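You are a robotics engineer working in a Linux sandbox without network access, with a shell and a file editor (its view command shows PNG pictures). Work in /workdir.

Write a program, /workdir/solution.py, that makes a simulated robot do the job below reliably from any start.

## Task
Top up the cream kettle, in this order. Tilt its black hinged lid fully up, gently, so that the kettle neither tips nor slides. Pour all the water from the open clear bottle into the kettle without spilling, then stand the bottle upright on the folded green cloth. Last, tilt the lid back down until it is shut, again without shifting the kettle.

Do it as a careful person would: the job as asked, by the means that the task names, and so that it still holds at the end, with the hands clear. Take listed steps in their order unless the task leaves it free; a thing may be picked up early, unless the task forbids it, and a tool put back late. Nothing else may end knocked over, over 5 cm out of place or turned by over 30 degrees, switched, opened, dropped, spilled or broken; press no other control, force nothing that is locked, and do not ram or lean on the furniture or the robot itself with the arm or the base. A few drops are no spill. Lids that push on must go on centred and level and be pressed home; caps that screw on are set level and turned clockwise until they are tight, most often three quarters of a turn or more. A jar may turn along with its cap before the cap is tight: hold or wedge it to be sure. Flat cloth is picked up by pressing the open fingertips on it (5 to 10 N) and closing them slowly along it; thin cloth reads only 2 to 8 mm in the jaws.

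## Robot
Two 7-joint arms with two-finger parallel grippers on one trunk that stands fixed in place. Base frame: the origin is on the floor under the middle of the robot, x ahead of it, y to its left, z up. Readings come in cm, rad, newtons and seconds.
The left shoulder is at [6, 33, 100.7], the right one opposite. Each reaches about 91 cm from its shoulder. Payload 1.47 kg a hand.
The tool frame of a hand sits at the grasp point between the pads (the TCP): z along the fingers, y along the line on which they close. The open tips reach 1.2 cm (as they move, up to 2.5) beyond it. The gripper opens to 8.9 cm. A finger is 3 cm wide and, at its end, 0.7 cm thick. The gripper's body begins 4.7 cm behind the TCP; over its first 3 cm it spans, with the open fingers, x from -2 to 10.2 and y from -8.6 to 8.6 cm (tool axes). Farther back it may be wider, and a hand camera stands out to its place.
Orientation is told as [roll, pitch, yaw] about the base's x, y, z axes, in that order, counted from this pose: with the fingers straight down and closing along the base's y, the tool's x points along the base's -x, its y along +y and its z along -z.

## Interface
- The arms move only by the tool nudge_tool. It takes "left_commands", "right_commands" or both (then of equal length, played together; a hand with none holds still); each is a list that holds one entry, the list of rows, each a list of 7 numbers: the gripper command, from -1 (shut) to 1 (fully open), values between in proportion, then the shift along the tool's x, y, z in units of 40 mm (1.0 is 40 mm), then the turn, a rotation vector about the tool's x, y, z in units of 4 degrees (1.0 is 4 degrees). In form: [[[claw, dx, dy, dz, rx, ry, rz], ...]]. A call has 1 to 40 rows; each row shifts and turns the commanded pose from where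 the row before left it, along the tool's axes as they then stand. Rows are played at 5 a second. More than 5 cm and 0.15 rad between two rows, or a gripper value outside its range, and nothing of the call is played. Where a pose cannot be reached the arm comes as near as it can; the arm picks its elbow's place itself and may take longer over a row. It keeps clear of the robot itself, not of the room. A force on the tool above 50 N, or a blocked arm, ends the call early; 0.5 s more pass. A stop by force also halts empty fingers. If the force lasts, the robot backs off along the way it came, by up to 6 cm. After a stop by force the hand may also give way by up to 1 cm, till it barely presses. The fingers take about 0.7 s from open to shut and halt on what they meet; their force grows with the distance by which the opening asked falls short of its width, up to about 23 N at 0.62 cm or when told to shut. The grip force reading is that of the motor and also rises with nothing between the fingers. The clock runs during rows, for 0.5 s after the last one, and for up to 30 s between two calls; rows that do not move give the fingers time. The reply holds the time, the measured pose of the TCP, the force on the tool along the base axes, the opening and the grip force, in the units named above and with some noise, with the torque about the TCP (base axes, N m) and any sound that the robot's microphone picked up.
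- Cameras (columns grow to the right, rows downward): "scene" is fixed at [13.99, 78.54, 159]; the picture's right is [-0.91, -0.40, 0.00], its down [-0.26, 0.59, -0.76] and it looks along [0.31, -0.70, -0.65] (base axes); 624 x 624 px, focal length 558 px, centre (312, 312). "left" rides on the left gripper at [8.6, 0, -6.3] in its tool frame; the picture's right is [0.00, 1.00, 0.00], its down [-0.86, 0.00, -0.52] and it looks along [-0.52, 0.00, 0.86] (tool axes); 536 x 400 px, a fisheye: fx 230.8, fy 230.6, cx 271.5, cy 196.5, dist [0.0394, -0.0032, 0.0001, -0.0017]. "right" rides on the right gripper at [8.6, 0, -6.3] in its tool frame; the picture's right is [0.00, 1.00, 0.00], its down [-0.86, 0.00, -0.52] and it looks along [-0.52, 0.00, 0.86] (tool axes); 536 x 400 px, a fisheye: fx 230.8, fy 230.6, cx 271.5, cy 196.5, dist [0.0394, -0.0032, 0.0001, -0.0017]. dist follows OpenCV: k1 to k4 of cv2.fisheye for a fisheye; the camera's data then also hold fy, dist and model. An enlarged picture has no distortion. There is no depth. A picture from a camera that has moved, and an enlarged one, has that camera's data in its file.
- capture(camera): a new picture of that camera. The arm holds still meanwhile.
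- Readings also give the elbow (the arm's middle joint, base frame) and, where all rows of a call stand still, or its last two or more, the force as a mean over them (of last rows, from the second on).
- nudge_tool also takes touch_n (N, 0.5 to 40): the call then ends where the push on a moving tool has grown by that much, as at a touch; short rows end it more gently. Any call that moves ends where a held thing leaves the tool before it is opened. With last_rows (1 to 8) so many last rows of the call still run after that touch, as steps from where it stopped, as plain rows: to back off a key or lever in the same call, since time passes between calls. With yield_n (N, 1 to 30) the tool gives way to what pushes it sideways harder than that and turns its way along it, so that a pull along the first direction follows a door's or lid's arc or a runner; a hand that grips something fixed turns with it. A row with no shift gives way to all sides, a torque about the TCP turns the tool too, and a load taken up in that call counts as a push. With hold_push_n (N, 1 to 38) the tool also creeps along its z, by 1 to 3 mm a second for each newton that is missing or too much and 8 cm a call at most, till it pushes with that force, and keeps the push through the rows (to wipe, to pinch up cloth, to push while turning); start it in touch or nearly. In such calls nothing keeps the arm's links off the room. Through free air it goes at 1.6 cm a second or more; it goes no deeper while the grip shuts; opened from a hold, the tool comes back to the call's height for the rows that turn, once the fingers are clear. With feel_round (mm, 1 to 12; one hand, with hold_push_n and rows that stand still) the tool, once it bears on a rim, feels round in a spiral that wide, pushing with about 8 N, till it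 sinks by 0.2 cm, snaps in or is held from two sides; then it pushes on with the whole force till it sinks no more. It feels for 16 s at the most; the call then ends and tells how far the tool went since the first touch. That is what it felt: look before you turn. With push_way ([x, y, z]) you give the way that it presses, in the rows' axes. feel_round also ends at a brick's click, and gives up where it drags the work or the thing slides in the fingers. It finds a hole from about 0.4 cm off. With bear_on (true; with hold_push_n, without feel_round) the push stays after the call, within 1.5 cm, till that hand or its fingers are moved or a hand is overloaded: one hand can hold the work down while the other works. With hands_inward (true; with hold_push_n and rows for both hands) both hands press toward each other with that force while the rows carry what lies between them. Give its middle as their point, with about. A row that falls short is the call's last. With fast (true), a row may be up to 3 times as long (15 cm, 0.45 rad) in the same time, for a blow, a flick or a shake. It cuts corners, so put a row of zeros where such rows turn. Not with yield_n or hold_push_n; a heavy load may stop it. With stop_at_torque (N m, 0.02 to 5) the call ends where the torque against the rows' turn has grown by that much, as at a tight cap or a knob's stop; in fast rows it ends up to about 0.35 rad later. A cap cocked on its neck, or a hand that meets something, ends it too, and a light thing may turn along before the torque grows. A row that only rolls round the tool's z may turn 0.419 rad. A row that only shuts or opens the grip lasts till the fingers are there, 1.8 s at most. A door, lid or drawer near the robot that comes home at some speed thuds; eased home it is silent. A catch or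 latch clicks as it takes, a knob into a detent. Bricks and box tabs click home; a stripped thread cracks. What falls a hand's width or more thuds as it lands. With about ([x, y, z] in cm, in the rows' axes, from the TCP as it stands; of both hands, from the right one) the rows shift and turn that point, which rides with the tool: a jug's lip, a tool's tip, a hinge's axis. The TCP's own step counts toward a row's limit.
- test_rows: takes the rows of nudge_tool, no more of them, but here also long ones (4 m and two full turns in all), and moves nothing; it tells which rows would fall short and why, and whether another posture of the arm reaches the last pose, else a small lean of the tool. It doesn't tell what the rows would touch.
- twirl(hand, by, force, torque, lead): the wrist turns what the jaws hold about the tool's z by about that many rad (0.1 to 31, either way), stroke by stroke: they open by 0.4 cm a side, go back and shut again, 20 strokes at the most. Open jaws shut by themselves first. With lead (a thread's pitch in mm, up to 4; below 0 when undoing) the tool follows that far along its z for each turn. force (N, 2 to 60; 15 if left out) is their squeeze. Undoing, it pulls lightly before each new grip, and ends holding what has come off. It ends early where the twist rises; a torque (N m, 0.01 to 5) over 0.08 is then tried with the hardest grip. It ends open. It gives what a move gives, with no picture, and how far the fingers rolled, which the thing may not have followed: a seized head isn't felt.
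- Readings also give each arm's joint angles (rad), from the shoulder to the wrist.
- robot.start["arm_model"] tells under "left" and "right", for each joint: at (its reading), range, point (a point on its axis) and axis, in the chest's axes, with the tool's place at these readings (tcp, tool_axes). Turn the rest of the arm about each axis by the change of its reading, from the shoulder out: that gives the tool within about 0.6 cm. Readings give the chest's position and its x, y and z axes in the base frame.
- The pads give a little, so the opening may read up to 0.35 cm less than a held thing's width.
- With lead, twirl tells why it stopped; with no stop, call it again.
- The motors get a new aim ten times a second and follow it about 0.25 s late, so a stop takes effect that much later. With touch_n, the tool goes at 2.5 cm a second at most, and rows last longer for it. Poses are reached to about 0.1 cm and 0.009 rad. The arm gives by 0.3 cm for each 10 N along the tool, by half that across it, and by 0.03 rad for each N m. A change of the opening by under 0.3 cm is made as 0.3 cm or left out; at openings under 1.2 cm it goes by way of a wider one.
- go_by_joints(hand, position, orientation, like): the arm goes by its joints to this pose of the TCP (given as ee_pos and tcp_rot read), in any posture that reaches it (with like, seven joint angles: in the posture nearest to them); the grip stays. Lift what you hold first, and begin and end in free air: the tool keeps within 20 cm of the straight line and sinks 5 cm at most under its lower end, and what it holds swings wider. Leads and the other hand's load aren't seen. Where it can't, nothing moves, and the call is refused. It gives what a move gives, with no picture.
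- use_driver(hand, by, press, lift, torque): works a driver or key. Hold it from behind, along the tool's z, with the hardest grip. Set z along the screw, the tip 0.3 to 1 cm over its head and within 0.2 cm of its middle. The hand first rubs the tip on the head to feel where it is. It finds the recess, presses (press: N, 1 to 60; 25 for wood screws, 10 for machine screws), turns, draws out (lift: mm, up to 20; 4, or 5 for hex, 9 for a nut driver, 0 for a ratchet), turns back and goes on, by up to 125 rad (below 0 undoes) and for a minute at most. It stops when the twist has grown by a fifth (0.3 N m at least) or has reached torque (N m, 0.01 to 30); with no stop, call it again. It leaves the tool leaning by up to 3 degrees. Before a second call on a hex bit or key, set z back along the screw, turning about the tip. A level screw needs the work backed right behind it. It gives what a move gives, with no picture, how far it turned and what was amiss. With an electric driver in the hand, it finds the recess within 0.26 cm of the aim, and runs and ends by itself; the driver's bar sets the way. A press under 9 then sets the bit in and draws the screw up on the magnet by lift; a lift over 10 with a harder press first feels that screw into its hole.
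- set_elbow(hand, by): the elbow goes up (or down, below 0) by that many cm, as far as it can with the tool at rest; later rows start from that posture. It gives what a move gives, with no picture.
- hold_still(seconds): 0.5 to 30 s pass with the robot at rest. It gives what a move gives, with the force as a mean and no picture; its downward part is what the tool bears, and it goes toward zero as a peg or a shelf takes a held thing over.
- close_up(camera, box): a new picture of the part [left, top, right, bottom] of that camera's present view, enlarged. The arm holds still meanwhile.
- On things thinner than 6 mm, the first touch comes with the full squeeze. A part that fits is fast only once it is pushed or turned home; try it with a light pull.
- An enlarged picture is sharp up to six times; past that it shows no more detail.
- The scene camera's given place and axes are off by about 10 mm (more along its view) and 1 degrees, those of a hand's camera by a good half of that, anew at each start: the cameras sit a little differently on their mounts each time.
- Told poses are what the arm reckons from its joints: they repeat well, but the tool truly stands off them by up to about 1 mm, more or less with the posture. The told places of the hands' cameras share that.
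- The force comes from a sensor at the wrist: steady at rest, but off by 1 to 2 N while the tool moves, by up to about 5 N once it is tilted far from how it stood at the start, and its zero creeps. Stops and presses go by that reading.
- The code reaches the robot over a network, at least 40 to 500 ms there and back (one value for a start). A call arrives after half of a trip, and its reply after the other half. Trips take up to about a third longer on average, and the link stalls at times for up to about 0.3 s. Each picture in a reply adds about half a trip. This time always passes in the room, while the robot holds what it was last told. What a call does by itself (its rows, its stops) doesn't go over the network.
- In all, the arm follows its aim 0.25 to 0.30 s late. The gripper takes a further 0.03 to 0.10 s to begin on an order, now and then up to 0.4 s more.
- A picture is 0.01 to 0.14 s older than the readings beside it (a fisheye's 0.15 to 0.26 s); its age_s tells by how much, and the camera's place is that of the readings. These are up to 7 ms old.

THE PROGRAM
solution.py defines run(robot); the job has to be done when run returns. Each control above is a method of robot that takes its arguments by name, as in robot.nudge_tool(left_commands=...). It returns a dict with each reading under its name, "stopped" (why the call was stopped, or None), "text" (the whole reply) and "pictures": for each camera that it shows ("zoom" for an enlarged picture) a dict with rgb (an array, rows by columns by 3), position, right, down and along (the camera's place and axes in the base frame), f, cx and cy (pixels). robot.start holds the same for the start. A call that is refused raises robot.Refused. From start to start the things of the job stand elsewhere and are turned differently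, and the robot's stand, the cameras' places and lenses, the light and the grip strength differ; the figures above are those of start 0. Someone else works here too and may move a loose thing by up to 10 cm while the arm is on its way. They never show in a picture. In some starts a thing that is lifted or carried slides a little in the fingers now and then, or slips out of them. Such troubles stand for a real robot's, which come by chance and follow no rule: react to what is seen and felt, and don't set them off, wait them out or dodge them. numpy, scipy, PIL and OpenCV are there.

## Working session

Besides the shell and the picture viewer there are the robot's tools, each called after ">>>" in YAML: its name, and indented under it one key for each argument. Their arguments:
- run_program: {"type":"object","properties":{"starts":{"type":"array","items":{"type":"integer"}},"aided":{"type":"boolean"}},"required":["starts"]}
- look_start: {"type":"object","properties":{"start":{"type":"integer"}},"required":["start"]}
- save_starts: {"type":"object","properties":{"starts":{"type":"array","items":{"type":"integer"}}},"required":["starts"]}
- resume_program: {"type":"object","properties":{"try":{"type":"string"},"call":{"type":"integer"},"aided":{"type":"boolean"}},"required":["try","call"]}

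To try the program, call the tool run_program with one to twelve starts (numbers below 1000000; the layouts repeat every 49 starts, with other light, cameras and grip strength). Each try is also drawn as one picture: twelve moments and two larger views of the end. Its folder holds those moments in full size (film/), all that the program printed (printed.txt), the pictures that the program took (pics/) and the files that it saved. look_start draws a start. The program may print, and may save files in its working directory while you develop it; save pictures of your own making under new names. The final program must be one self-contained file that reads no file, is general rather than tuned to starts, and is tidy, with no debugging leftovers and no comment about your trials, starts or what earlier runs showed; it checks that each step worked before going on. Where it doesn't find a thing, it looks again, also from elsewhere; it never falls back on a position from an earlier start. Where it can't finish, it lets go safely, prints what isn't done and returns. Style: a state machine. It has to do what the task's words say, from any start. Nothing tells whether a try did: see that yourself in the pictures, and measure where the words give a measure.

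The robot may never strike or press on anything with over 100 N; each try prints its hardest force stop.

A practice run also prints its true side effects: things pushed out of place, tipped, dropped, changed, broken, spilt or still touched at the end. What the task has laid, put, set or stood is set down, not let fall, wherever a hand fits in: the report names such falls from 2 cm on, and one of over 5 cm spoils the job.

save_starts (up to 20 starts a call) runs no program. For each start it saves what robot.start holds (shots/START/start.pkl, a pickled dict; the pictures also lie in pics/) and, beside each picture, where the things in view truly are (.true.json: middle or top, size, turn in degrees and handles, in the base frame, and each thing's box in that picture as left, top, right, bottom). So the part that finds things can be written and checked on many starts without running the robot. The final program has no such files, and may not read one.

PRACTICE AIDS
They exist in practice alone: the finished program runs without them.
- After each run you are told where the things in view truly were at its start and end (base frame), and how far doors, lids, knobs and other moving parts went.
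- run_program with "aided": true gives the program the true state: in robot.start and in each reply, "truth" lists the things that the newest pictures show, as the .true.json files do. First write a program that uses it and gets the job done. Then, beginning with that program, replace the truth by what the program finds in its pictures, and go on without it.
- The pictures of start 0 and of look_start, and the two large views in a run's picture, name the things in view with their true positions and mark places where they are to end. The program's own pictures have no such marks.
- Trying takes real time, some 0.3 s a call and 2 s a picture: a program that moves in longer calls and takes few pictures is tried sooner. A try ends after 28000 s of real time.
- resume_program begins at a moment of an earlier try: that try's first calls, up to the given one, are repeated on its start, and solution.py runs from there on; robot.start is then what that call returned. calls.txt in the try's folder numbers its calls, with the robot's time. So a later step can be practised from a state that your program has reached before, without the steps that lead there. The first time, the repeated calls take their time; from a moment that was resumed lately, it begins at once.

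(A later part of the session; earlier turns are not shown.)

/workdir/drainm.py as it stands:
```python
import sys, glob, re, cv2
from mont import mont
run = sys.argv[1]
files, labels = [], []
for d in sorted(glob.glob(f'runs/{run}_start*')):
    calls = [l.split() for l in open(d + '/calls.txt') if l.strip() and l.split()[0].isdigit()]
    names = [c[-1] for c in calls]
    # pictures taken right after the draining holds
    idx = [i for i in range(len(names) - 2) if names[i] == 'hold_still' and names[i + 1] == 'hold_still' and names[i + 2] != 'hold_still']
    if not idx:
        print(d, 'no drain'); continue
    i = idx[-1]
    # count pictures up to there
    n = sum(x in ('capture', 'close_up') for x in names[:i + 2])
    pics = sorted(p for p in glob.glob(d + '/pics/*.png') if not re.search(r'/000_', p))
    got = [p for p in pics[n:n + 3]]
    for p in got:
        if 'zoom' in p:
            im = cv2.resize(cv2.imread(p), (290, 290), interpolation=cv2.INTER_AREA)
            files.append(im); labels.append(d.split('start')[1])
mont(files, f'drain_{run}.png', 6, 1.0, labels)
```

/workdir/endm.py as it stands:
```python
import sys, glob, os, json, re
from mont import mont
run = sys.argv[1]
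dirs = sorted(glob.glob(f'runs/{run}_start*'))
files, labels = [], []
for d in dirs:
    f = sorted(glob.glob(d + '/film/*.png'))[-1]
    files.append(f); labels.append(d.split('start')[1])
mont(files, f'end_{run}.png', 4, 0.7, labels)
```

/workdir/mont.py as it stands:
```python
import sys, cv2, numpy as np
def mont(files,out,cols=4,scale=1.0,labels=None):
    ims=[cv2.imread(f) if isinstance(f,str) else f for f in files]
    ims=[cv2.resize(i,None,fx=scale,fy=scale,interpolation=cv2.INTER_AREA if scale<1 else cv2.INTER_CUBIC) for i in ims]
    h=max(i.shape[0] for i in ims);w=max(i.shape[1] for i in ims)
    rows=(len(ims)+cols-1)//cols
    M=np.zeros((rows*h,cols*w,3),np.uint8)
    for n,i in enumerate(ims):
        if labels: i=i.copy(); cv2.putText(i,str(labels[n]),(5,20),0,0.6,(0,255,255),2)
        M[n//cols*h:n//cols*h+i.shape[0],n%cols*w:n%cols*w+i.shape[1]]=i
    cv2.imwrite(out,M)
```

View /workdir/drain_038.png

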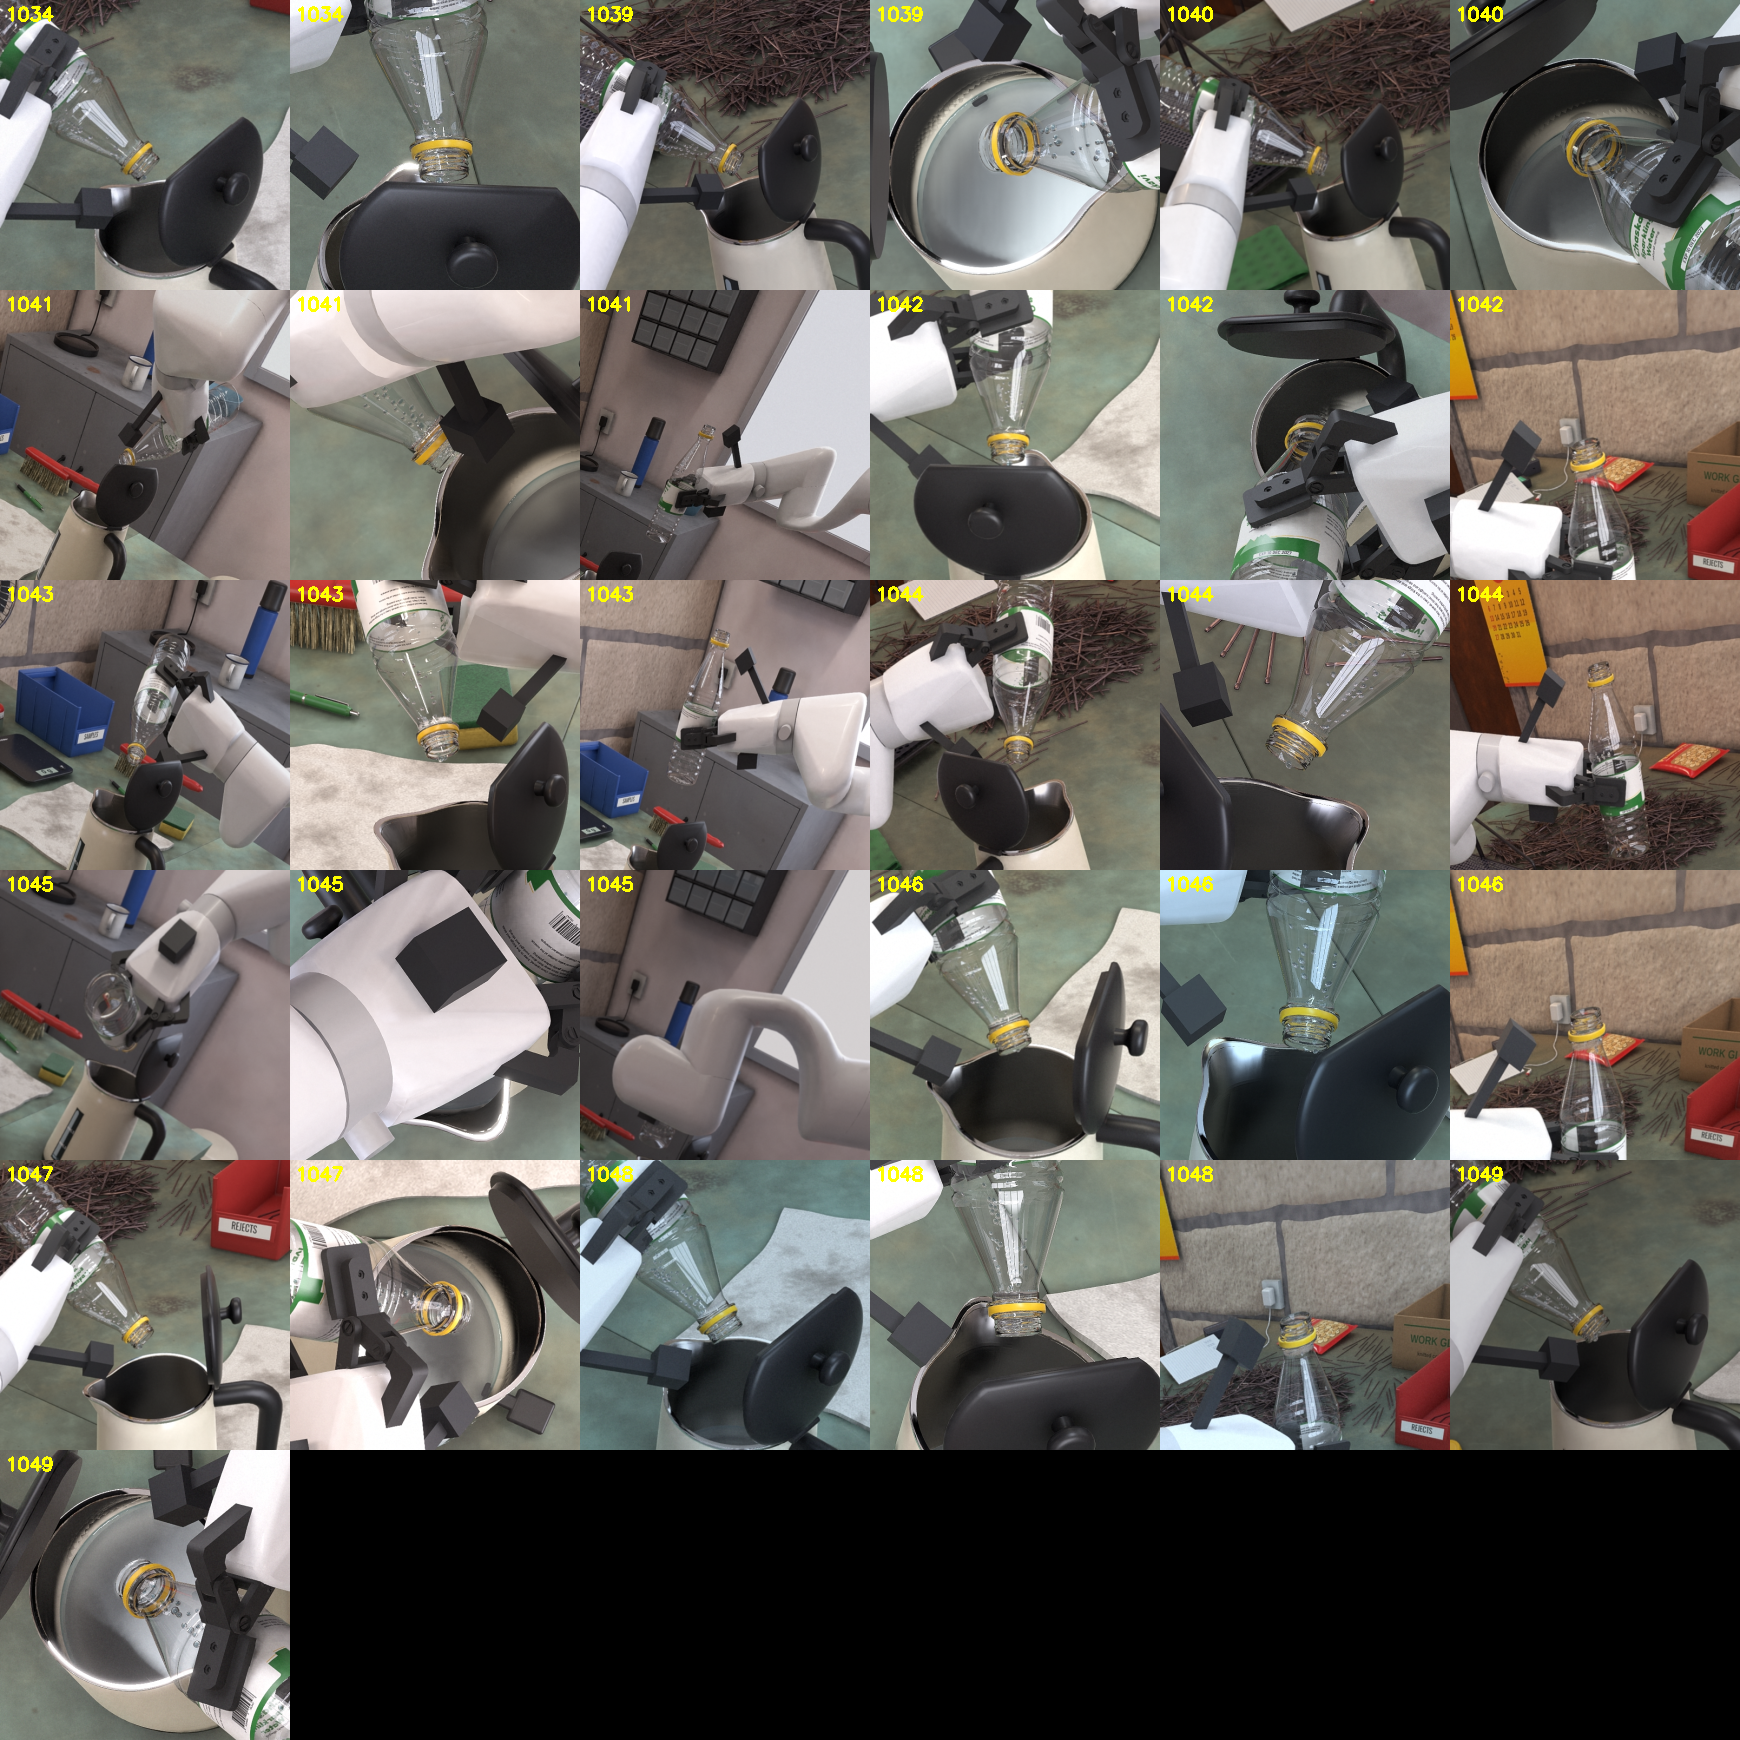

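>>> run_program:
  starts: [1050,1051,1052,1053,1054,1055,1056,1057,1058,1059,1060,1061]

```text
start 1050: the program ran to its end; ended at 527 s after 380 calls; force stops 0; side effects: none; picture: runs/039_start1050/film.png
truly, at the start (base frame, cm): kettle lid middle [74.5, -17.5, 96.1], turned to -0.0 degrees (shut 0.0, open 82.0); water bottle middle [73.7, 18.5, 86.6], turned 20.0 degrees; kettle middle [72.0, -17.2, 85.9], turned 176.0 degrees; folded cleaning cloth middle [61.4, 44.7, 77.0], turned -22.0 degrees
truly, at the end (base frame, cm): kettle lid middle [74.4, -17.5, 96.1], turned to -0.0 degrees (shut 0.0, open 82.0); water bottle middle [61.5, 44.9, 88.7], turned 34.0 degrees; kettle middle [71.9, -17.2, 85.9], turned 176.0 degrees; folded cleaning cloth middle [61.4, 44.7, 77.0], turned -22.0 degrees
truly, parts that move: kettle lid turns from 0 (shut) to 82 (open) degrees: -0 at the start, -0 to 82 on the way, -0 at the end; kettle switch turns from 0 (shut) to 14 (open) degrees: 0 at the start, 0 to 0 on the way, 0 at the end
0 s: survey the bench
60 s: see what is left to do
60 s: tilt the lid up
160 s: see what is left to do
165 s: take the bottle
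227 s: pour the water into the kettle
280 s: stand the bottle down
320 s: see what is left to do
326 s: take the bottle
379 s: stand the bottle down
413 s: see what is left to do
417 s: tilt the lid shut
512 s: see what is left to do
The kettle is topped up and shut, and the bottle stands on the cloth.

start 1051: the program ran to its end; ended at 479 s after 306 calls; force stops 0; side effects: none; picture: runs/039_start1051/film.png
truly, at the start (base frame, cm): kettle lid middle [76.5, -5.3, 95.9], turned to -0.0 degrees (shut 0.0, open 82.0); water bottle middle [73.9, 23.8, 86.6], turned 159.0 degrees; kettle middle [73.8, -4.4, 85.8], turned 163.0 degrees; folded cleaning cloth middle [57.0, 35.7, 77.0], turned -7.0 degrees
truly, at the end (base frame, cm): kettle lid middle [76.5, -5.3, 95.9], turned to -0.0 degrees (shut 0.0, open 82.0); water bottle middle [57.0, 35.5, 88.7], turned 139.0 degrees; kettle middle [73.8, -4.4, 85.8], turned 163.0 degrees; folded cleaning cloth middle [57.0, 35.7, 77.0], turned -7.0 degrees
truly, parts that move: kettle lid turns from 0 (shut) to 82 (open) degrees: -0 at the start, -0 to 82 on the way, -0 at the end; kettle switch turns from 0 (shut) to 14 (open) degrees: -0 at the start, -0 to -0 on the way, 0 at the end
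0 s: survey the bench
62 s: see what is left to do
62 s: tilt the lid up
166 s: see what is left to do
176 s: take the bottle
263 s: pour the water into the kettle
315 s: stand the bottle down
359 s: see what is left to do
364 s: tilt the lid shut
461 s: see what is left to do
The kettle is topped up and shut, and the bottle stands on the cloth.

start 1052: the program ran to its end; ended at 419 s after 289 calls; force stops 0; side effects: none; picture: runs/039_start1052/film.png
truly, at the start (base frame, cm): kettle lid middle [75.3, -20.4, 96.1], turned to -0.0 degrees (shut 0.0, open 82.0); water bottle middle [70.0, 21.4, 86.6], turned 175.0 degrees; kettle middle [73.5, -22.2, 85.9], turned -137.0 degrees; folded cleaning cloth middle [55.8, 39.3, 77.0], turned -127.0 degrees
truly, at the end (base frame, cm): kettle lid middle [75.3, -20.5, 96.1], turned to -0.0 degrees (shut 0.0, open 82.0); water bottle middle [56.0, 39.0, 88.7], turned 121.0 degrees; kettle middle [73.5, -22.3, 85.9], turned -138.0 degrees; folded cleaning cloth middle [55.8, 39.3, 77.0], turned -128.0 degrees
truly, parts that move: kettle lid turns from 0 (shut) to 82 (open) degrees: -0 at the start, -0 to 82 on the way, -0 at the end; kettle switch turns from 0 (shut) to 14 (open) degrees: 0 at the start, 0 to 0 on the way, 0 at the end
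0 s: survey the bench
52 s: see what is left to do
52 s: tilt the lid up
154 s: see what is left to do
160 s: take the bottle
218 s: pour the water into the kettle
273 s: stand the bottle down
318 s: see what is left to do
321 s: tilt the lid shut
408 s: see what is left to do
The kettle is topped up and shut, and the bottle stands on the cloth.

start 1053: the program ran to its end; ended at 480 s after 301 calls; force stops 0; side effects: none; picture: runs/039_start1053/film.png
truly, at the start (base frame, cm): kettle lid middle [70.0, -22.5, 96.1], turned to -0.0 degrees (shut 0.0, open 82.0); water bottle middle [58.1, -5.1, 86.6], turned 12.0 degrees; kettle middle [67.5, -22.3, 85.9], turned 177.0 degrees; folded cleaning cloth middle [54.3, 22.7, 77.0], turned 178.0 degrees
truly, at the end (base frame, cm): kettle lid middle [70.0, -22.5, 96.0], turned to -0.0 degrees (shut 0.0, open 82.0); water bottle middle [54.4, 22.6, 88.7], turned 63.0 degrees; kettle middle [67.5, -22.3, 85.9], turned 177.0 degrees; folded cleaning cloth middle [54.3, 22.7, 77.0], turned 178.0 degrees
truly, parts that move: kettle lid turns from 0 (shut) to 82 (open) degrees: -0 at the start, -0 to 82 on the way, -0 at the end; kettle switch turns from 0 (shut) to 14 (open) degrees: 0 at the start, 0 to 0 on the way, 0 at the end
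0 s: survey the bench
57 s: see what is left to do
57 s: tilt the lid up
167 s: see what is left to do
171 s: take the bottle
239 s: pour the water into the kettle
295 s: stand the bottle down
336 s: see what is left to do
348 s: tilt the lid shut
460 s: see what is left to do
The kettle is topped up and shut, and the bottle stands on the cloth.

start 1054: the program ran to its end; ended at 411 s after 292 calls; force stops 0; side effects: none; picture: runs/039_start1054/film.png
truly, at the start (base frame, cm): kettle lid middle [56.4, -26.7, 95.9], turned to -0.0 degrees (shut 0.0, open 82.0); water bottle middle [71.3, 3.4, 86.6], turned 63.0 degrees; kettle middle [59.0, -27.7, 85.8], turned -20.0 degrees; folded cleaning cloth middle [56.3, 38.4, 77.0], turned 24.0 degrees
truly, at the end (base frame, cm): kettle lid middle [56.6, -26.7, 95.9], turned to -0.0 degrees (shut 0.0, open 82.0); water bottle middle [55.9, 38.3, 88.7], turned 117.0 degrees; kettle middle [59.2, -27.7, 85.8], turned -20.0 degrees; folded cleaning cloth middle [56.3, 38.4, 77.0], turned 24.0 degrees
truly, parts that move: kettle lid turns from 0 (shut) to 82 (open) degrees: -0 at the start, -0 to 82 on the way, -0 at the end; kettle switch turns from 0 (shut) to 14 (open) degrees: -0 at the start, -0 to -0 on the way, 0 at the end
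0 s: survey the bench
49 s: see what is left to do
49 s: tilt the lid up
148 s: see what is left to do
156 s: take the bottle
214 s: pour the water into the kettle
264 s: stand the bottle down
302 s: see what is left to do
312 s: tilt the lid shut
400 s: see what is left to do
The kettle is topped up and shut, and the bottle stands on the cloth.

start 1055: the program ran to its end; ended at 484 s after 309 calls; force stops 0; side effects: none; picture: runs/039_start1055/film.png
truly, at the start (base frame, cm): kettle lid middle [74.6, -7.5, 95.9], turned to -0.0 degrees (shut 0.0, open 82.0); water bottle middle [67.8, 10.1, 86.6], turned 158.0 degrees; kettle middle [73.7, -10.1, 85.8], turned -109.0 degrees; folded cleaning cloth middle [63.9, 26.3, 77.0], turned 179.0 degrees
truly, at the end (base frame, cm): kettle lid middle [74.6, -7.6, 95.9], turned to -0.0 degrees (shut 0.0, open 82.0); water bottle middle [63.4, 26.1, 88.7], turned -172.0 degrees; kettle middle [73.7, -10.2, 85.8], turned -109.0 degrees; folded cleaning cloth middle [63.9, 26.3, 77.0], turned 179.0 degrees
truly, parts that move: kettle lid turns from 0 (shut) to 82 (open) degrees: -0 at the start, -0 to 82 on the way, -0 at the end; kettle switch turns from 0 (shut) to 14 (open) degrees: -0 at the start, -0 to -0 on the way, 0 at the end
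0 s: survey the bench
58 s: see what is left to do
58 s: tilt the lid up
176 s: see what is left to do
183 s: take the bottle
250 s: pour the water into the kettle
306 s: stand the bottle down
348 s: see what is left to do
361 s: tilt the lid shut
471 s: see what is left to do
The kettle is topped up and shut, and the bottle stands on the cloth.

start 1056: the program ran to its end; ended at 441 s after 325 calls; force stops 0; side effects: none; picture: runs/039_start1056/film.png
truly, at the start (base frame, cm): kettle lid middle [64.2, -35.5, 95.9], turned to -0.0 degrees (shut 0.0, open 82.0); water bottle middle [54.6, 10.5, 86.6], turned 101.0 degrees; kettle middle [66.4, -33.8, 85.8], turned 40.0 degrees; folded cleaning cloth middle [56.3, 32.1, 77.0], turned -1.0 degrees
truly, at the end (base frame, cm): kettle lid middle [64.3, -35.5, 95.9], turned to -0.0 degrees (shut 0.0, open 82.0); water bottle middle [55.5, 31.9, 88.7], turned 9.0 degrees; kettle middle [66.6, -33.7, 85.8], turned 39.0 degrees; folded cleaning cloth middle [56.3, 32.1, 77.0], turned -1.0 degrees
truly, parts that move: kettle lid turns from 0 (shut) to 82 (open) degrees: -0 at the start, -0 to 82 on the way, -0 at the end; kettle switch turns from 0 (shut) to 14 (open) degrees: -0 at the start, -0 to -0 on the way, 0 at the end
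0 s: survey the bench
60 s: see what is left to do
60 s: tilt the lid up
166 s: see what is left to do
172 s: take the bottle
231 s: pour the water into the kettle
288 s: stand the bottle down
332 s: see what is left to do
336 s: tilt the lid shut
426 s: see what is left to do
The kettle is topped up and shut, and the bottle stands on the cloth.

start 1057: the program ran to its end; ended at 372 s after 297 calls; force stops 0; side effects: none; picture: runs/039_start1057/film.png
truly, at the start (base frame, cm): kettle lid middle [55.1, -25.3, 95.9], turned to -0.0 degrees (shut 0.0, open 82.0); water bottle middle [63.9, 8.7, 86.6], turned -27.0 degrees; kettle middle [56.7, -27.7, 85.8], turned -54.0 degrees; folded cleaning cloth middle [60.9, 35.3, 77.0], turned -162.0 degrees
truly, at the end (base frame, cm): kettle lid middle [55.2, -25.4, 95.9], turned to -0.0 degrees (shut 0.0, open 82.0); water bottle middle [61.1, 34.6, 88.7], turned -5.0 degrees; kettle middle [56.8, -27.8, 85.8], turned -55.0 degrees; folded cleaning cloth middle [60.9, 35.3, 77.0], turned -162.0 degrees
truly, parts that move: kettle lid turns from 0 (shut) to 82 (open) degrees: -0 at the start, -0 to 82 on the way, -0 at the end; kettle switch turns from 0 (shut) to 14 (open) degrees: -0 at the start, -0 to -0 on the way, 0 at the end
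0 s: survey the bench
47 s: see what is left to do
47 s: tilt the lid up
137 s: see what is left to do
141 s: take the bottle
195 s: pour the water into the kettle
243 s: stand the bottle down
276 s: see what is left to do
286 s: tilt the lid shut
363 s: see what is left to do
The kettle is topped up and shut, and the bottle stands on the cloth.

start 1058: the program ran to its end; ended at 539 s after 330 calls; force stops 0; side effects: none; picture: runs/039_start1058/film.png
truly, at the start (base frame, cm): kettle lid middle [64.1, -28.5, 95.9], turned to -0.0 degrees (shut 0.0, open 82.0); water bottle middle [63.4, 0.0, 86.6], turned -168.0 degrees; kettle middle [62.3, -26.3, 85.8], turned 131.0 degrees; folded cleaning cloth middle [49.4, 25.0, 77.0], turned -155.0 degrees
truly, at the end (base frame, cm): kettle lid middle [64.0, -28.4, 95.9], turned to -0.0 degrees (shut 0.0, open 82.0); water bottle middle [49.0, 25.1, 88.7], turned -104.0 degrees; kettle middle [62.2, -26.2, 85.8], turned 131.0 degrees; folded cleaning cloth middle [49.4, 25.0, 77.0], turned -155.0 degrees
truly, parts that move: kettle lid turns from 0 (shut) to 82 (open) degrees: -0 at the start, -0 to 82 on the way, -0 at the end; kettle switch turns from 0 (shut) to 14 (open) degrees: -0 at the start, -0 to -0 on the way, 0 at the end
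0 s: survey the bench
60 s: see what is left to do
60 s: tilt the lid up
178 s: see what is left to do
186 s: take the bottle
259 s: pour the water into the kettle
339 s: stand the bottle down
396 s: see what is left to do
409 s: tilt the lid shut
526 s: see what is left to do
The kettle is topped up and shut, and the bottle stands on the cloth.

start 1059: the program ran to its end; ended at 411 s after 305 calls; force stops 0; side effects: none; picture: runs/039_start1059/film.png
truly, at the start (base frame, cm): kettle lid middle [65.5, -19.8, 96.0], turned to -0.0 degrees (shut 0.0, open 82.0); water bottle middle [60.5, 0.8, 86.6], turned 133.0 degrees; kettle middle [62.9, -19.4, 85.8], turned 173.0 degrees; folded cleaning cloth middle [52.7, 18.3, 77.0], turned -176.0 degrees
truly, at the end (base frame, cm): kettle lid middle [65.5, -19.8, 95.9], turned to -0.0 degrees (shut 0.0, open 82.0); water bottle middle [53.1, 18.0, 88.7], turned 178.0 degrees; kettle middle [62.9, -19.4, 85.8], turned 173.0 degrees; folded cleaning cloth middle [52.7, 18.3, 77.0], turned -176.0 degrees
truly, parts that move: kettle lid turns from 0 (shut) to 82 (open) degrees: -0 at the start, -0 to 82 on the way, -0 at the end; kettle switch turns from 0 (shut) to 14 (open) degrees: 0 at the start, 0 to 0 on the way, 0 at the end
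0 s: survey the bench
50 s: see what is left to do
50 s: tilt the lid up
147 s: see what is left to do
152 s: take the bottle
210 s: pour the water into the kettle
257 s: stand the bottle down
294 s: see what is left to do
306 s: tilt the lid shut
396 s: see what is left to do
The kettle is topped up and shut, and the bottle stands on the cloth.

start 1060: the program ran to its end; ended at 419 s after 300 calls; force stops 0; side effects: none; picture: runs/039_start1060/film.png
truly, at the start (base frame, cm): kettle lid middle [63.8, -28.1, 95.9], turned to -0.0 degrees (shut 0.0, open 82.0); water bottle middle [77.9, -5.8, 86.6], turned -148.0 degrees; kettle middle [61.0, -28.4, 85.8], turned -172.0 degrees; folded cleaning cloth middle [61.5, 36.2, 77.0], turned 37.0 degrees
truly, at the end (base frame, cm): kettle lid middle [63.7, -28.1, 95.9], turned to -0.0 degrees (shut 0.0, open 82.0); water bottle middle [61.5, 36.6, 88.7], turned -67.0 degrees; kettle middle [60.9, -28.4, 85.8], turned -172.0 degrees; folded cleaning cloth middle [61.5, 36.2, 77.0], turned 37.0 degrees
truly, parts that move: kettle lid turns from 0 (shut) to 82 (open) degrees: -0 at the start, -0 to 82 on the way, -0 at the end; kettle switch turns from 0 (shut) to 14 (open) degrees: -0 at the start, -0 to -0 on the way, 0 at the end
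0 s: survey the bench
58 s: see what is left to do
58 s: tilt the lid up
153 s: see what is left to do
161 s: take the bottle
217 s: pour the water into the kettle
265 s: stand the bottle down
305 s: see what is left to do
316 s: tilt the lid shut
408 s: see what is left to do
The kettle is topped up and shut, and the bottle stands on the cloth.

start 1061: the program ran to its end; ended at 412 s after 290 calls; force stops 0; side effects: none; picture: runs/039_start1061/film.png
truly, at the start (base frame, cm): kettle lid middle [60.4, -18.6, 95.9], turned to -0.0 degrees (shut 0.0, open 82.0); water bottle middle [64.6, 8.9, 86.6], turned -114.0 degrees; kettle middle [62.7, -16.9, 85.8], turned 37.0 degrees; folded cleaning cloth middle [58.6, 28.6, 77.0], turned 117.0 degrees
truly, at the end (base frame, cm): kettle lid middle [60.4, -18.6, 95.9], turned to -0.0 degrees (shut 0.0, open 82.0); water bottle middle [58.5, 28.4, 88.7], turned -96.0 degrees; kettle middle [62.7, -16.9, 85.8], turned 37.0 degrees; folded cleaning cloth middle [58.6, 28.6, 77.0], turned 117.0 degrees
truly, parts that move: kettle lid turns from 0 (shut) to 82 (open) degrees: -0 at the start, -0 to 82 on the way, -0 at the end; kettle switch turns from 0 (shut) to 14 (open) degrees: -0 at the start, -0 to -0 on the way, 0 at the end
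0 s: survey the bench
48 s: see what is left to do
48 s: tilt the lid up
148 s: see what is left to do
156 s: take the bottle
212 s: pour the water into the kettle
259 s: stand the bottle down
295 s: see what is left to do
306 s: tilt the lid shut
398 s: see what is left to do
The kettle is topped up and shut, and the bottle stands on the cloth.
```

```bash
cd /workdir && python endm.py 039 && python drainm.py 039
```

```text
(no output)
```

View /workdir/drain_039.png

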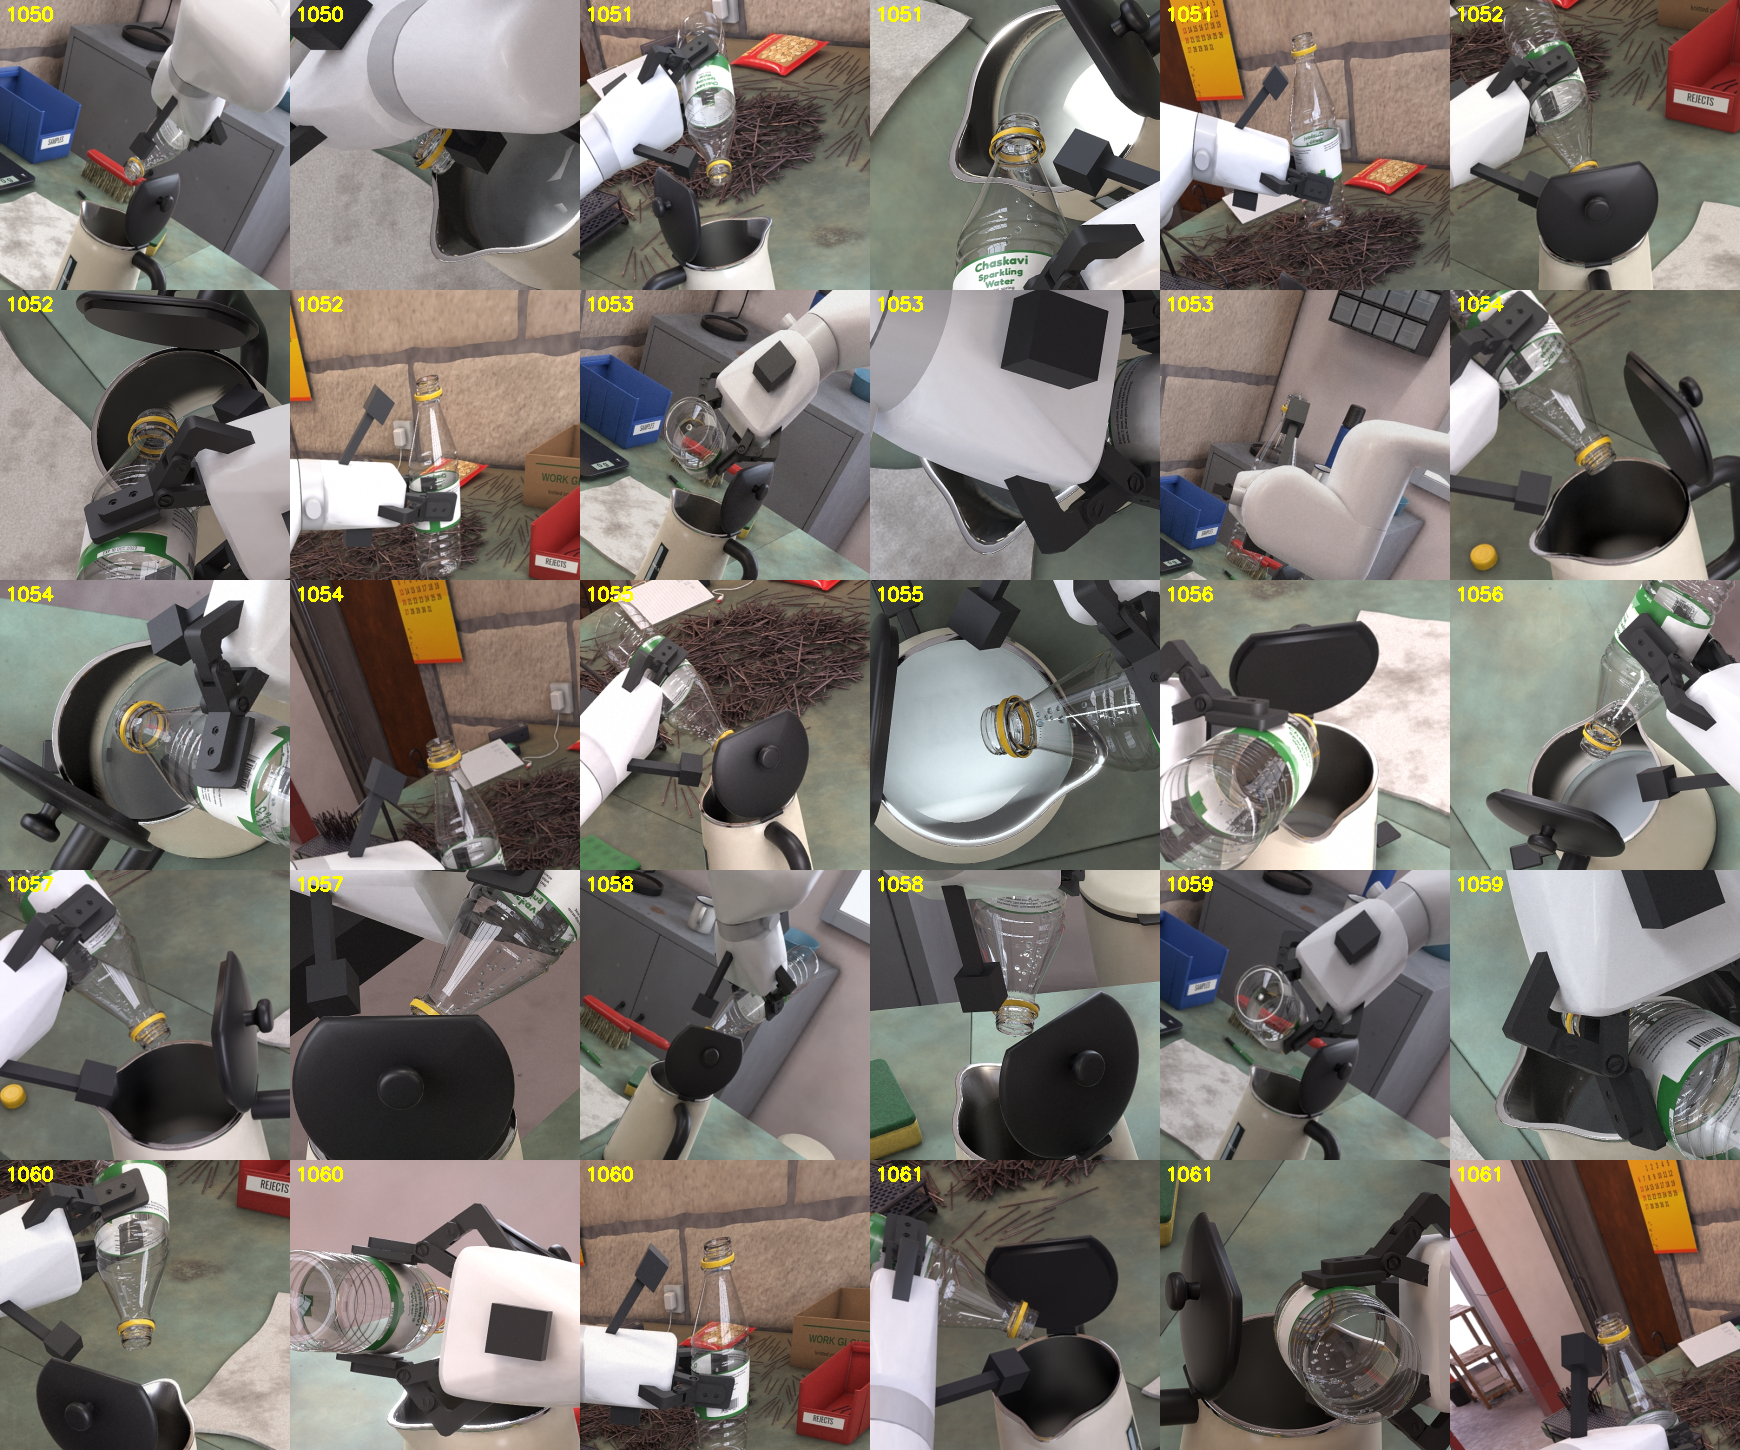

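>>> run_program:
  starts: [1062,1063,1064,1065,1066,1067,1068,1070,1071,1073,1074,1075]

```text
start 1062: the program ran to its end; ended at 424 s after 313 calls; force stops 0; side effects: none; picture: runs/040_start1062/film.png
truly, at the start (base frame, cm): kettle lid middle [78.7, -19.4, 96.0], turned to -0.0 degrees (shut 0.0, open 82.0); water bottle middle [77.3, 8.5, 86.6], turned -122.0 degrees; kettle middle [78.4, -22.3, 85.9], turned -99.0 degrees; folded cleaning cloth middle [66.8, 44.0, 77.0], turned -162.0 degrees
truly, at the end (base frame, cm): kettle lid middle [78.6, -19.5, 96.0], turned to -0.0 degrees (shut 0.0, open 82.0); water bottle middle [66.8, 44.3, 88.7], turned -92.0 degrees; kettle middle [78.3, -22.3, 85.9], turned -98.0 degrees; folded cleaning cloth middle [66.8, 44.0, 77.0], turned -162.0 degrees
truly, parts that move: kettle lid turns from 0 (shut) to 82 (open) degrees: -0 at the start, -0 to 82 on the way, -0 at the end; kettle switch turns from 0 (shut) to 14 (open) degrees: 0 at the start, 0 to 0 on the way, 0 at the end
0 s: survey the bench
59 s: see what is left to do
59 s: tilt the lid up
154 s: see what is left to do
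162 s: take the bottle
220 s: pour the water into the kettle
271 s: stand the bottle down
309 s: see what is left to do
320 s: tilt the lid shut
411 s: see what is left to do
The kettle is topped up and shut, and the bottle stands on the cloth.

start 1063: the program ran to its end; ended at 541 s after 316 calls; force stops 0; side effects: none; picture: runs/040_start1063/film.png
truly, at the start (base frame, cm): kettle lid middle [65.6, -29.1, 95.9], turned to -0.0 degrees (shut 0.0, open 82.0); water bottle middle [56.2, 19.7, 86.6], turned 61.0 degrees; kettle middle [64.0, -26.8, 85.8], turned 124.0 degrees; folded cleaning cloth middle [53.0, 36.6, 77.0], turned 3.0 degrees
truly, at the end (base frame, cm): kettle lid middle [65.4, -29.1, 95.9], turned to -0.0 degrees (shut 0.0, open 82.0); water bottle middle [53.1, 37.1, 88.7], turned 70.0 degrees; kettle middle [63.9, -26.8, 85.8], turned 124.0 degrees; folded cleaning cloth middle [53.0, 36.6, 77.0], turned 3.0 degrees
truly, parts that move: kettle lid turns from 0 (shut) to 82 (open) degrees: -0 at the start, -0 to 82 on the way, -0 at the end; kettle switch turns from 0 (shut) to 14 (open) degrees: -0 at the start, -0 to -0 on the way, 0 at the end
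0 s: survey the bench
63 s: see what is left to do
63 s: tilt the lid up
186 s: see what is left to do
194 s: take the bottle
274 s: pour the water into the kettle
348 s: stand the bottle down
402 s: see what is left to do
415 s: tilt the lid shut
525 s: see what is left to do
The kettle is topped up and shut, and the bottle stands on the cloth.

start 1064: the program ran to its end; ended at 398 s after 289 calls; force stops 0; side effects: none; picture: runs/040_start1064/film.png
truly, at the start (base frame, cm): kettle lid middle [68.2, -31.1, 95.9], turned to -0.0 degrees (shut 0.0, open 82.0); water bottle middle [74.4, -0.4, 86.6], turned -95.0 degrees; kettle middle [66.0, -32.9, 85.8], turned -139.0 degrees; folded cleaning cloth middle [54.8, 38.6, 77.0], turned -33.0 degrees
truly, at the end (base frame, cm): kettle lid middle [68.2, -31.3, 95.9], turned to -0.0 degrees (shut 0.0, open 82.0); water bottle middle [54.7, 38.3, 88.7], turned -147.0 degrees; kettle middle [66.1, -33.1, 85.8], turned -137.0 degrees; folded cleaning cloth middle [54.8, 38.6, 77.0], turned -33.0 degrees
truly, parts that move: kettle lid turns from 0 (shut) to 82 (open) degrees: -0 at the start, -0 to 82 on the way, -0 at the end; kettle switch turns from 0 (shut) to 14 (open) degrees: -0 at the start, -0 to -0 on the way, 0 at the end
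0 s: survey the bench
54 s: see what is left to do
54 s: tilt the lid up
142 s: see what is left to do
147 s: take the bottle
203 s: pour the water into the kettle
256 s: stand the bottle down
297 s: see what is left to do
300 s: tilt the lid shut
389 s: see what is left to do
The kettle is topped up and shut, and the bottle stands on the cloth.

start 1065: the program ran to its end; ended at 507 s after 305 calls; force stops 0; side effects: none; picture: runs/040_start1065/film.png
truly, at the start (base frame, cm): kettle lid middle [72.8, -25.4, 95.9], turned to -0.0 degrees (shut 0.0, open 82.0); water bottle middle [67.5, 4.5, 86.6], turned -176.0 degrees; kettle middle [70.8, -23.4, 85.8], turned 136.0 degrees; folded cleaning cloth middle [62.0, 28.6, 77.0], turned -139.0 degrees
truly, at the end (base frame, cm): kettle lid middle [72.7, -25.4, 95.9], turned to -0.0 degrees (shut 0.0, open 82.0); water bottle middle [62.3, 28.6, 88.7], turned -155.0 degrees; kettle middle [70.8, -23.4, 85.8], turned 136.0 degrees; folded cleaning cloth middle [62.0, 28.6, 77.0], turned -139.0 degrees
truly, parts that move: kettle lid turns from 0 (shut) to 82 (open) degrees: -0 at the start, -0 to 82 on the way, -0 at the end; kettle switch turns from 0 (shut) to 14 (open) degrees: -0 at the start, -0 to -0 on the way, 0 at the end
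0 s: survey the bench
59 s: see what is left to do
59 s: tilt the lid up
170 s: see what is left to do
185 s: take the bottle
253 s: pour the water into the kettle
320 s: stand the bottle down
368 s: see what is left to do
382 s: tilt the lid shut
491 s: see what is left to do
The kettle is topped up and shut, and the bottle stands on the cloth.

start 1066: the program ran to its end; ended at 397 s after 309 calls; force stops 0; side effects: none; picture: runs/040_start1066/film.png
truly, at the start (base frame, cm): kettle lid middle [68.4, -24.4, 95.9], turned to -0.0 degrees (shut 0.0, open 82.0); water bottle middle [67.9, 0.3, 86.6], turned -152.0 degrees; kettle middle [67.8, -27.2, 85.8], turned -100.0 degrees; folded cleaning cloth middle [70.7, 18.3, 77.0], turned -166.0 degrees
truly, at the end (base frame, cm): kettle lid middle [68.4, -24.6, 95.9], turned to -0.0 degrees (shut 0.0, open 82.0); water bottle middle [71.1, 18.4, 88.7], turned -144.0 degrees; kettle middle [67.8, -27.3, 85.8], turned -101.0 degrees; folded cleaning cloth middle [70.7, 18.3, 77.0], turned -166.0 degrees
truly, parts that move: kettle lid turns from 0 (shut) to 82 (open) degrees: -0 at the start, -0 to 82 on the way, -0 at the end; kettle switch turns from 0 (shut) to 14 (open) degrees: -0 at the start, -0 to -0 on the way, 0 at the end
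0 s: survey the bench
51 s: see what is left to do
51 s: tilt the lid up
140 s: see what is left to do
146 s: take the bottle
203 s: pour the water into the kettle
252 s: stand the bottle down
286 s: see what is left to do
296 s: tilt the lid shut
382 s: see what is left to do
The kettle is topped up and shut, and the bottle stands on the cloth.

start 1067: the program ran to its end; ended at 399 s after 289 calls; force stops 0; side effects: none; picture: runs/040_start1067/film.png
truly, at the start (base frame, cm): kettle lid middle [61.7, -22.0, 95.9], turned to -0.0 degrees (shut 0.0, open 82.0); water bottle middle [64.9, 1.1, 86.6], turned -40.0 degrees; kettle middle [64.2, -23.3, 85.8], turned -26.0 degrees; folded cleaning cloth middle [51.1, 21.7, 77.0], turned -86.0 degrees
truly, at the end (base frame, cm): kettle lid middle [61.8, -22.0, 95.9], turned to -0.0 degrees (shut 0.0, open 82.0); water bottle middle [51.1, 21.6, 88.7], turned 3.0 degrees; kettle middle [64.3, -23.3, 85.8], turned -26.0 degrees; folded cleaning cloth middle [51.1, 21.7, 77.0], turned -86.0 degrees
truly, parts that move: kettle lid turns from 0 (shut) to 82 (open) degrees: -0 at the start, -0 to 82 on the way, -0 at the end; kettle switch turns from 0 (shut) to 14 (open) degrees: -0 at the start, -0 to -0 on the way, 0 at the end
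0 s: survey the bench
49 s: see what is left to do
49 s: tilt the lid up
147 s: see what is left to do
152 s: take the bottle
210 s: pour the water into the kettle
259 s: stand the bottle down
296 s: see what is left to do
307 s: tilt the lid shut
389 s: see what is left to do
The kettle is topped up and shut, and the bottle stands on the cloth.

start 1068: the program ran to its end; ended at 415 s after 292 calls; force stops 0; side effects: none; picture: runs/040_start1068/film.png
truly, at the start (base frame, cm): kettle lid middle [57.7, -34.6, 95.9], turned to -0.0 degrees (shut 0.0, open 82.0); water bottle middle [68.9, -0.6, 86.6], turned -45.0 degrees; kettle middle [59.5, -36.8, 85.8], turned -49.0 degrees; folded cleaning cloth middle [52.7, 18.2, 77.0], turned 76.0 degrees
truly, at the end (base frame, cm): kettle lid middle [57.7, -34.8, 95.9], turned to -0.0 degrees (shut 0.0, open 82.0); water bottle middle [52.5, 18.0, 88.7], turned -1.0 degrees; kettle middle [59.4, -37.0, 85.8], turned -51.0 degrees; folded cleaning cloth middle [52.7, 18.2, 77.0], turned 76.0 degrees
truly, parts that move: kettle lid turns from 0 (shut) to 82 (open) degrees: -0 at the start, -0 to 82 on the way, -0 at the end; kettle switch turns from 0 (shut) to 14 (open) degrees: -0 at the start, -0 to -0 on the way, 0 at the end
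0 s: survey the bench
54 s: see what is left to do
54 s: tilt the lid up
150 s: see what is left to do
156 s: take the bottle
217 s: pour the water into the kettle
268 s: stand the bottle down
306 s: see what is left to do
317 s: tilt the lid shut
405 s: see what is left to do
The kettle is topped up and shut, and the bottle stands on the cloth.

start 1070: the program ran to its end; ended at 496 s after 308 calls; force stops 0; side effects: none; picture: runs/040_start1070/film.png
truly, at the start (base frame, cm): kettle lid middle [59.2, -30.2, 95.9], turned to -0.0 degrees (shut 0.0, open 82.0); water bottle middle [73.8, -2.2, 86.6], turned -3.0 degrees; kettle middle [61.5, -28.7, 85.8], turned 34.0 degrees; folded cleaning cloth middle [60.7, 31.8, 77.0], turned -139.0 degrees
truly, at the end (base frame, cm): kettle lid middle [59.1, -30.2, 95.9], turned to -0.0 degrees (shut 0.0, open 82.0); water bottle middle [61.5, 31.2, 88.7], turned 14.0 degrees; kettle middle [61.5, -28.7, 85.8], turned 34.0 degrees; folded cleaning cloth middle [60.7, 31.8, 77.0], turned -139.0 degrees
truly, parts that move: kettle lid turns from 0 (shut) to 82 (open) degrees: -0 at the start, -0 to 82 on the way, -0 at the end; kettle switch turns from 0 (shut) to 14 (open) degrees: -0 at the start, -0 to -0 on the way, 0 at the end
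0 s: survey the bench
61 s: see what is left to do
61 s: tilt the lid up
166 s: see what is left to do
174 s: take the bottle
242 s: pour the water into the kettle
302 s: stand the bottle down
356 s: see what is left to do
368 s: tilt the lid shut
475 s: see what is left to do
The kettle is topped up and shut, and the bottle stands on the cloth.

start 1071: the program ran to its end; ended at 392 s after 305 calls; force stops 0; side effects: none; picture: runs/040_start1071/film.png
truly, at the start (base frame, cm): kettle lid middle [66.9, -16.3, 95.9], turned to -0.0 degrees (shut 0.0, open 82.0); water bottle middle [51.1, 4.1, 86.6], turned -56.0 degrees; kettle middle [68.1, -18.8, 85.8], turned -63.0 degrees; folded cleaning cloth middle [59.0, 21.0, 77.0], turned -66.0 degrees
truly, at the end (base frame, cm): kettle lid middle [67.0, -16.4, 95.9], turned to -0.0 degrees (shut 0.0, open 82.0); water bottle middle [59.1, 20.6, 88.7], turned -76.0 degrees; kettle middle [68.2, -18.9, 85.8], turned -64.0 degrees; folded cleaning cloth middle [59.0, 21.0, 77.0], turned -66.0 degrees
truly, parts that move: kettle lid turns from 0 (shut) to 82 (open) degrees: -0 at the start, -0 to 82 on the way, -0 at the end; kettle switch turns from 0 (shut) to 14 (open) degrees: -0 at the start, -0 to -0 on the way, 0 at the end
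0 s: survey the bench
48 s: see what is left to do
48 s: tilt the lid up
131 s: see what is left to do
139 s: take the bottle
195 s: pour the water into the kettle
247 s: stand the bottle down
280 s: see what is left to do
291 s: tilt the lid shut
381 s: see what is left to do
The kettle is topped up and shut, and the bottle stands on the cloth.

start 1073: the program ran to its end; ended at 405 s after 314 calls; force stops 0; side effects: none; picture: runs/040_start1073/film.png
truly, at the start (base frame, cm): kettle lid middle [65.2, -22.9, 95.9], turned to -0.0 degrees (shut 0.0, open 82.0); water bottle middle [63.6, -0.8, 86.6], turned -178.0 degrees; kettle middle [65.3, -25.7, 85.8], turned -86.0 degrees; folded cleaning cloth middle [59.1, 15.8, 77.0], turned 162.0 degrees
truly, at the end (base frame, cm): kettle lid middle [65.2, -23.1, 95.9], turned to -0.0 degrees (shut 0.0, open 82.0); water bottle middle [58.8, 14.7, 88.7], turned -166.0 degrees; kettle middle [65.3, -25.9, 85.8], turned -88.0 degrees; folded cleaning cloth middle [59.1, 15.8, 77.0], turned 162.0 degrees
truly, parts that move: kettle lid turns from 0 (shut) to 82 (open) degrees: -0 at the start, -0 to 82 on the way, -0 at the end; kettle switch turns from 0 (shut) to 14 (open) degrees: -0 at the start, -0 to -0 on the way, 0 at the end
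0 s: survey the bench
50 s: see what is left to do
50 s: tilt the lid up
148 s: see what is left to do
156 s: take the bottle
210 s: pour the water into the kettle
257 s: stand the bottle down
293 s: see what is left to do
303 s: tilt the lid shut
390 s: see what is left to do
The kettle is topped up and shut, and the bottle stands on the cloth.

start 1074: the program ran to its end; ended at 447 s after 308 calls; force stops 0; side effects: none; picture: runs/040_start1074/film.png
truly, at the start (base frame, cm): kettle lid middle [60.2, -28.8, 95.9], turned to -0.0 degrees (shut 0.0, open 82.0); water bottle middle [63.7, 2.8, 86.6], turned -145.0 degrees; kettle middle [59.3, -31.4, 85.8], turned -109.0 degrees; folded cleaning cloth middle [59.1, 26.6, 77.0], turned 56.0 degrees
truly, at the end (base frame, cm): kettle lid middle [60.0, -29.0, 95.9], turned to -0.0 degrees (shut 0.0, open 82.0); water bottle middle [58.9, 26.8, 88.7], turned -103.0 degrees; kettle middle [58.9, -31.6, 85.8], turned -110.0 degrees; folded cleaning cloth middle [59.1, 26.6, 77.0], turned 56.0 degrees
truly, parts that move: kettle lid turns from 0 (shut) to 82 (open) degrees: -0 at the start, -0 to 82 on the way, -0 at the end; kettle switch turns from 0 (shut) to 14 (open) degrees: -0 at the start, -0 to -0 on the way, 0 at the end
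0 s: survey the bench
54 s: see what is left to do
54 s: tilt the lid up
159 s: see what is left to do
167 s: take the bottle
227 s: pour the water into the kettle
279 s: stand the bottle down
317 s: see what is left to do
328 s: tilt the lid shut
428 s: see what is left to do
The kettle is topped up and shut, and the bottle stands on the cloth.

start 1075: the program ran to its end; ended at 414 s after 296 calls; force stops 0; side effects: none; picture: runs/040_start1075/film.png
truly, at the start (base frame, cm): kettle lid middle [72.5, -19.7, 95.9], turned to -0.0 degrees (shut 0.0, open 82.0); water bottle middle [68.5, -0.6, 86.6], turned 102.0 degrees; kettle middle [74.0, -22.2, 85.9], turned -60.0 degrees; folded cleaning cloth middle [62.3, 39.8, 77.0], turned -171.0 degrees
truly, at the end (base frame, cm): kettle lid middle [72.5, -19.7, 95.9], turned to -0.0 degrees (shut 0.0, open 82.0); water bottle middle [62.4, 39.5, 88.7], turned 146.0 degrees; kettle middle [74.0, -22.2, 85.9], turned -60.0 degrees; folded cleaning cloth middle [62.3, 39.8, 77.0], turned -171.0 degrees
truly, parts that move: kettle lid turns from 0 (shut) to 82 (open) degrees: -0 at the start, -0 to 82 on the way, -0 at the end; kettle switch turns from 0 (shut) to 14 (open) degrees: 0 at the start, 0 to 0 on the way, 0 at the end
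0 s: survey the bench
52 s: see what is left to do
52 s: tilt the lid up
143 s: see what is left to do
149 s: take the bottle
206 s: pour the water into the kettle
255 s: stand the bottle down
293 s: see what is left to do
303 s: tilt the lid shut
398 s: see what is left to do
The kettle is topped up and shut, and the bottle stands on the cloth.
```

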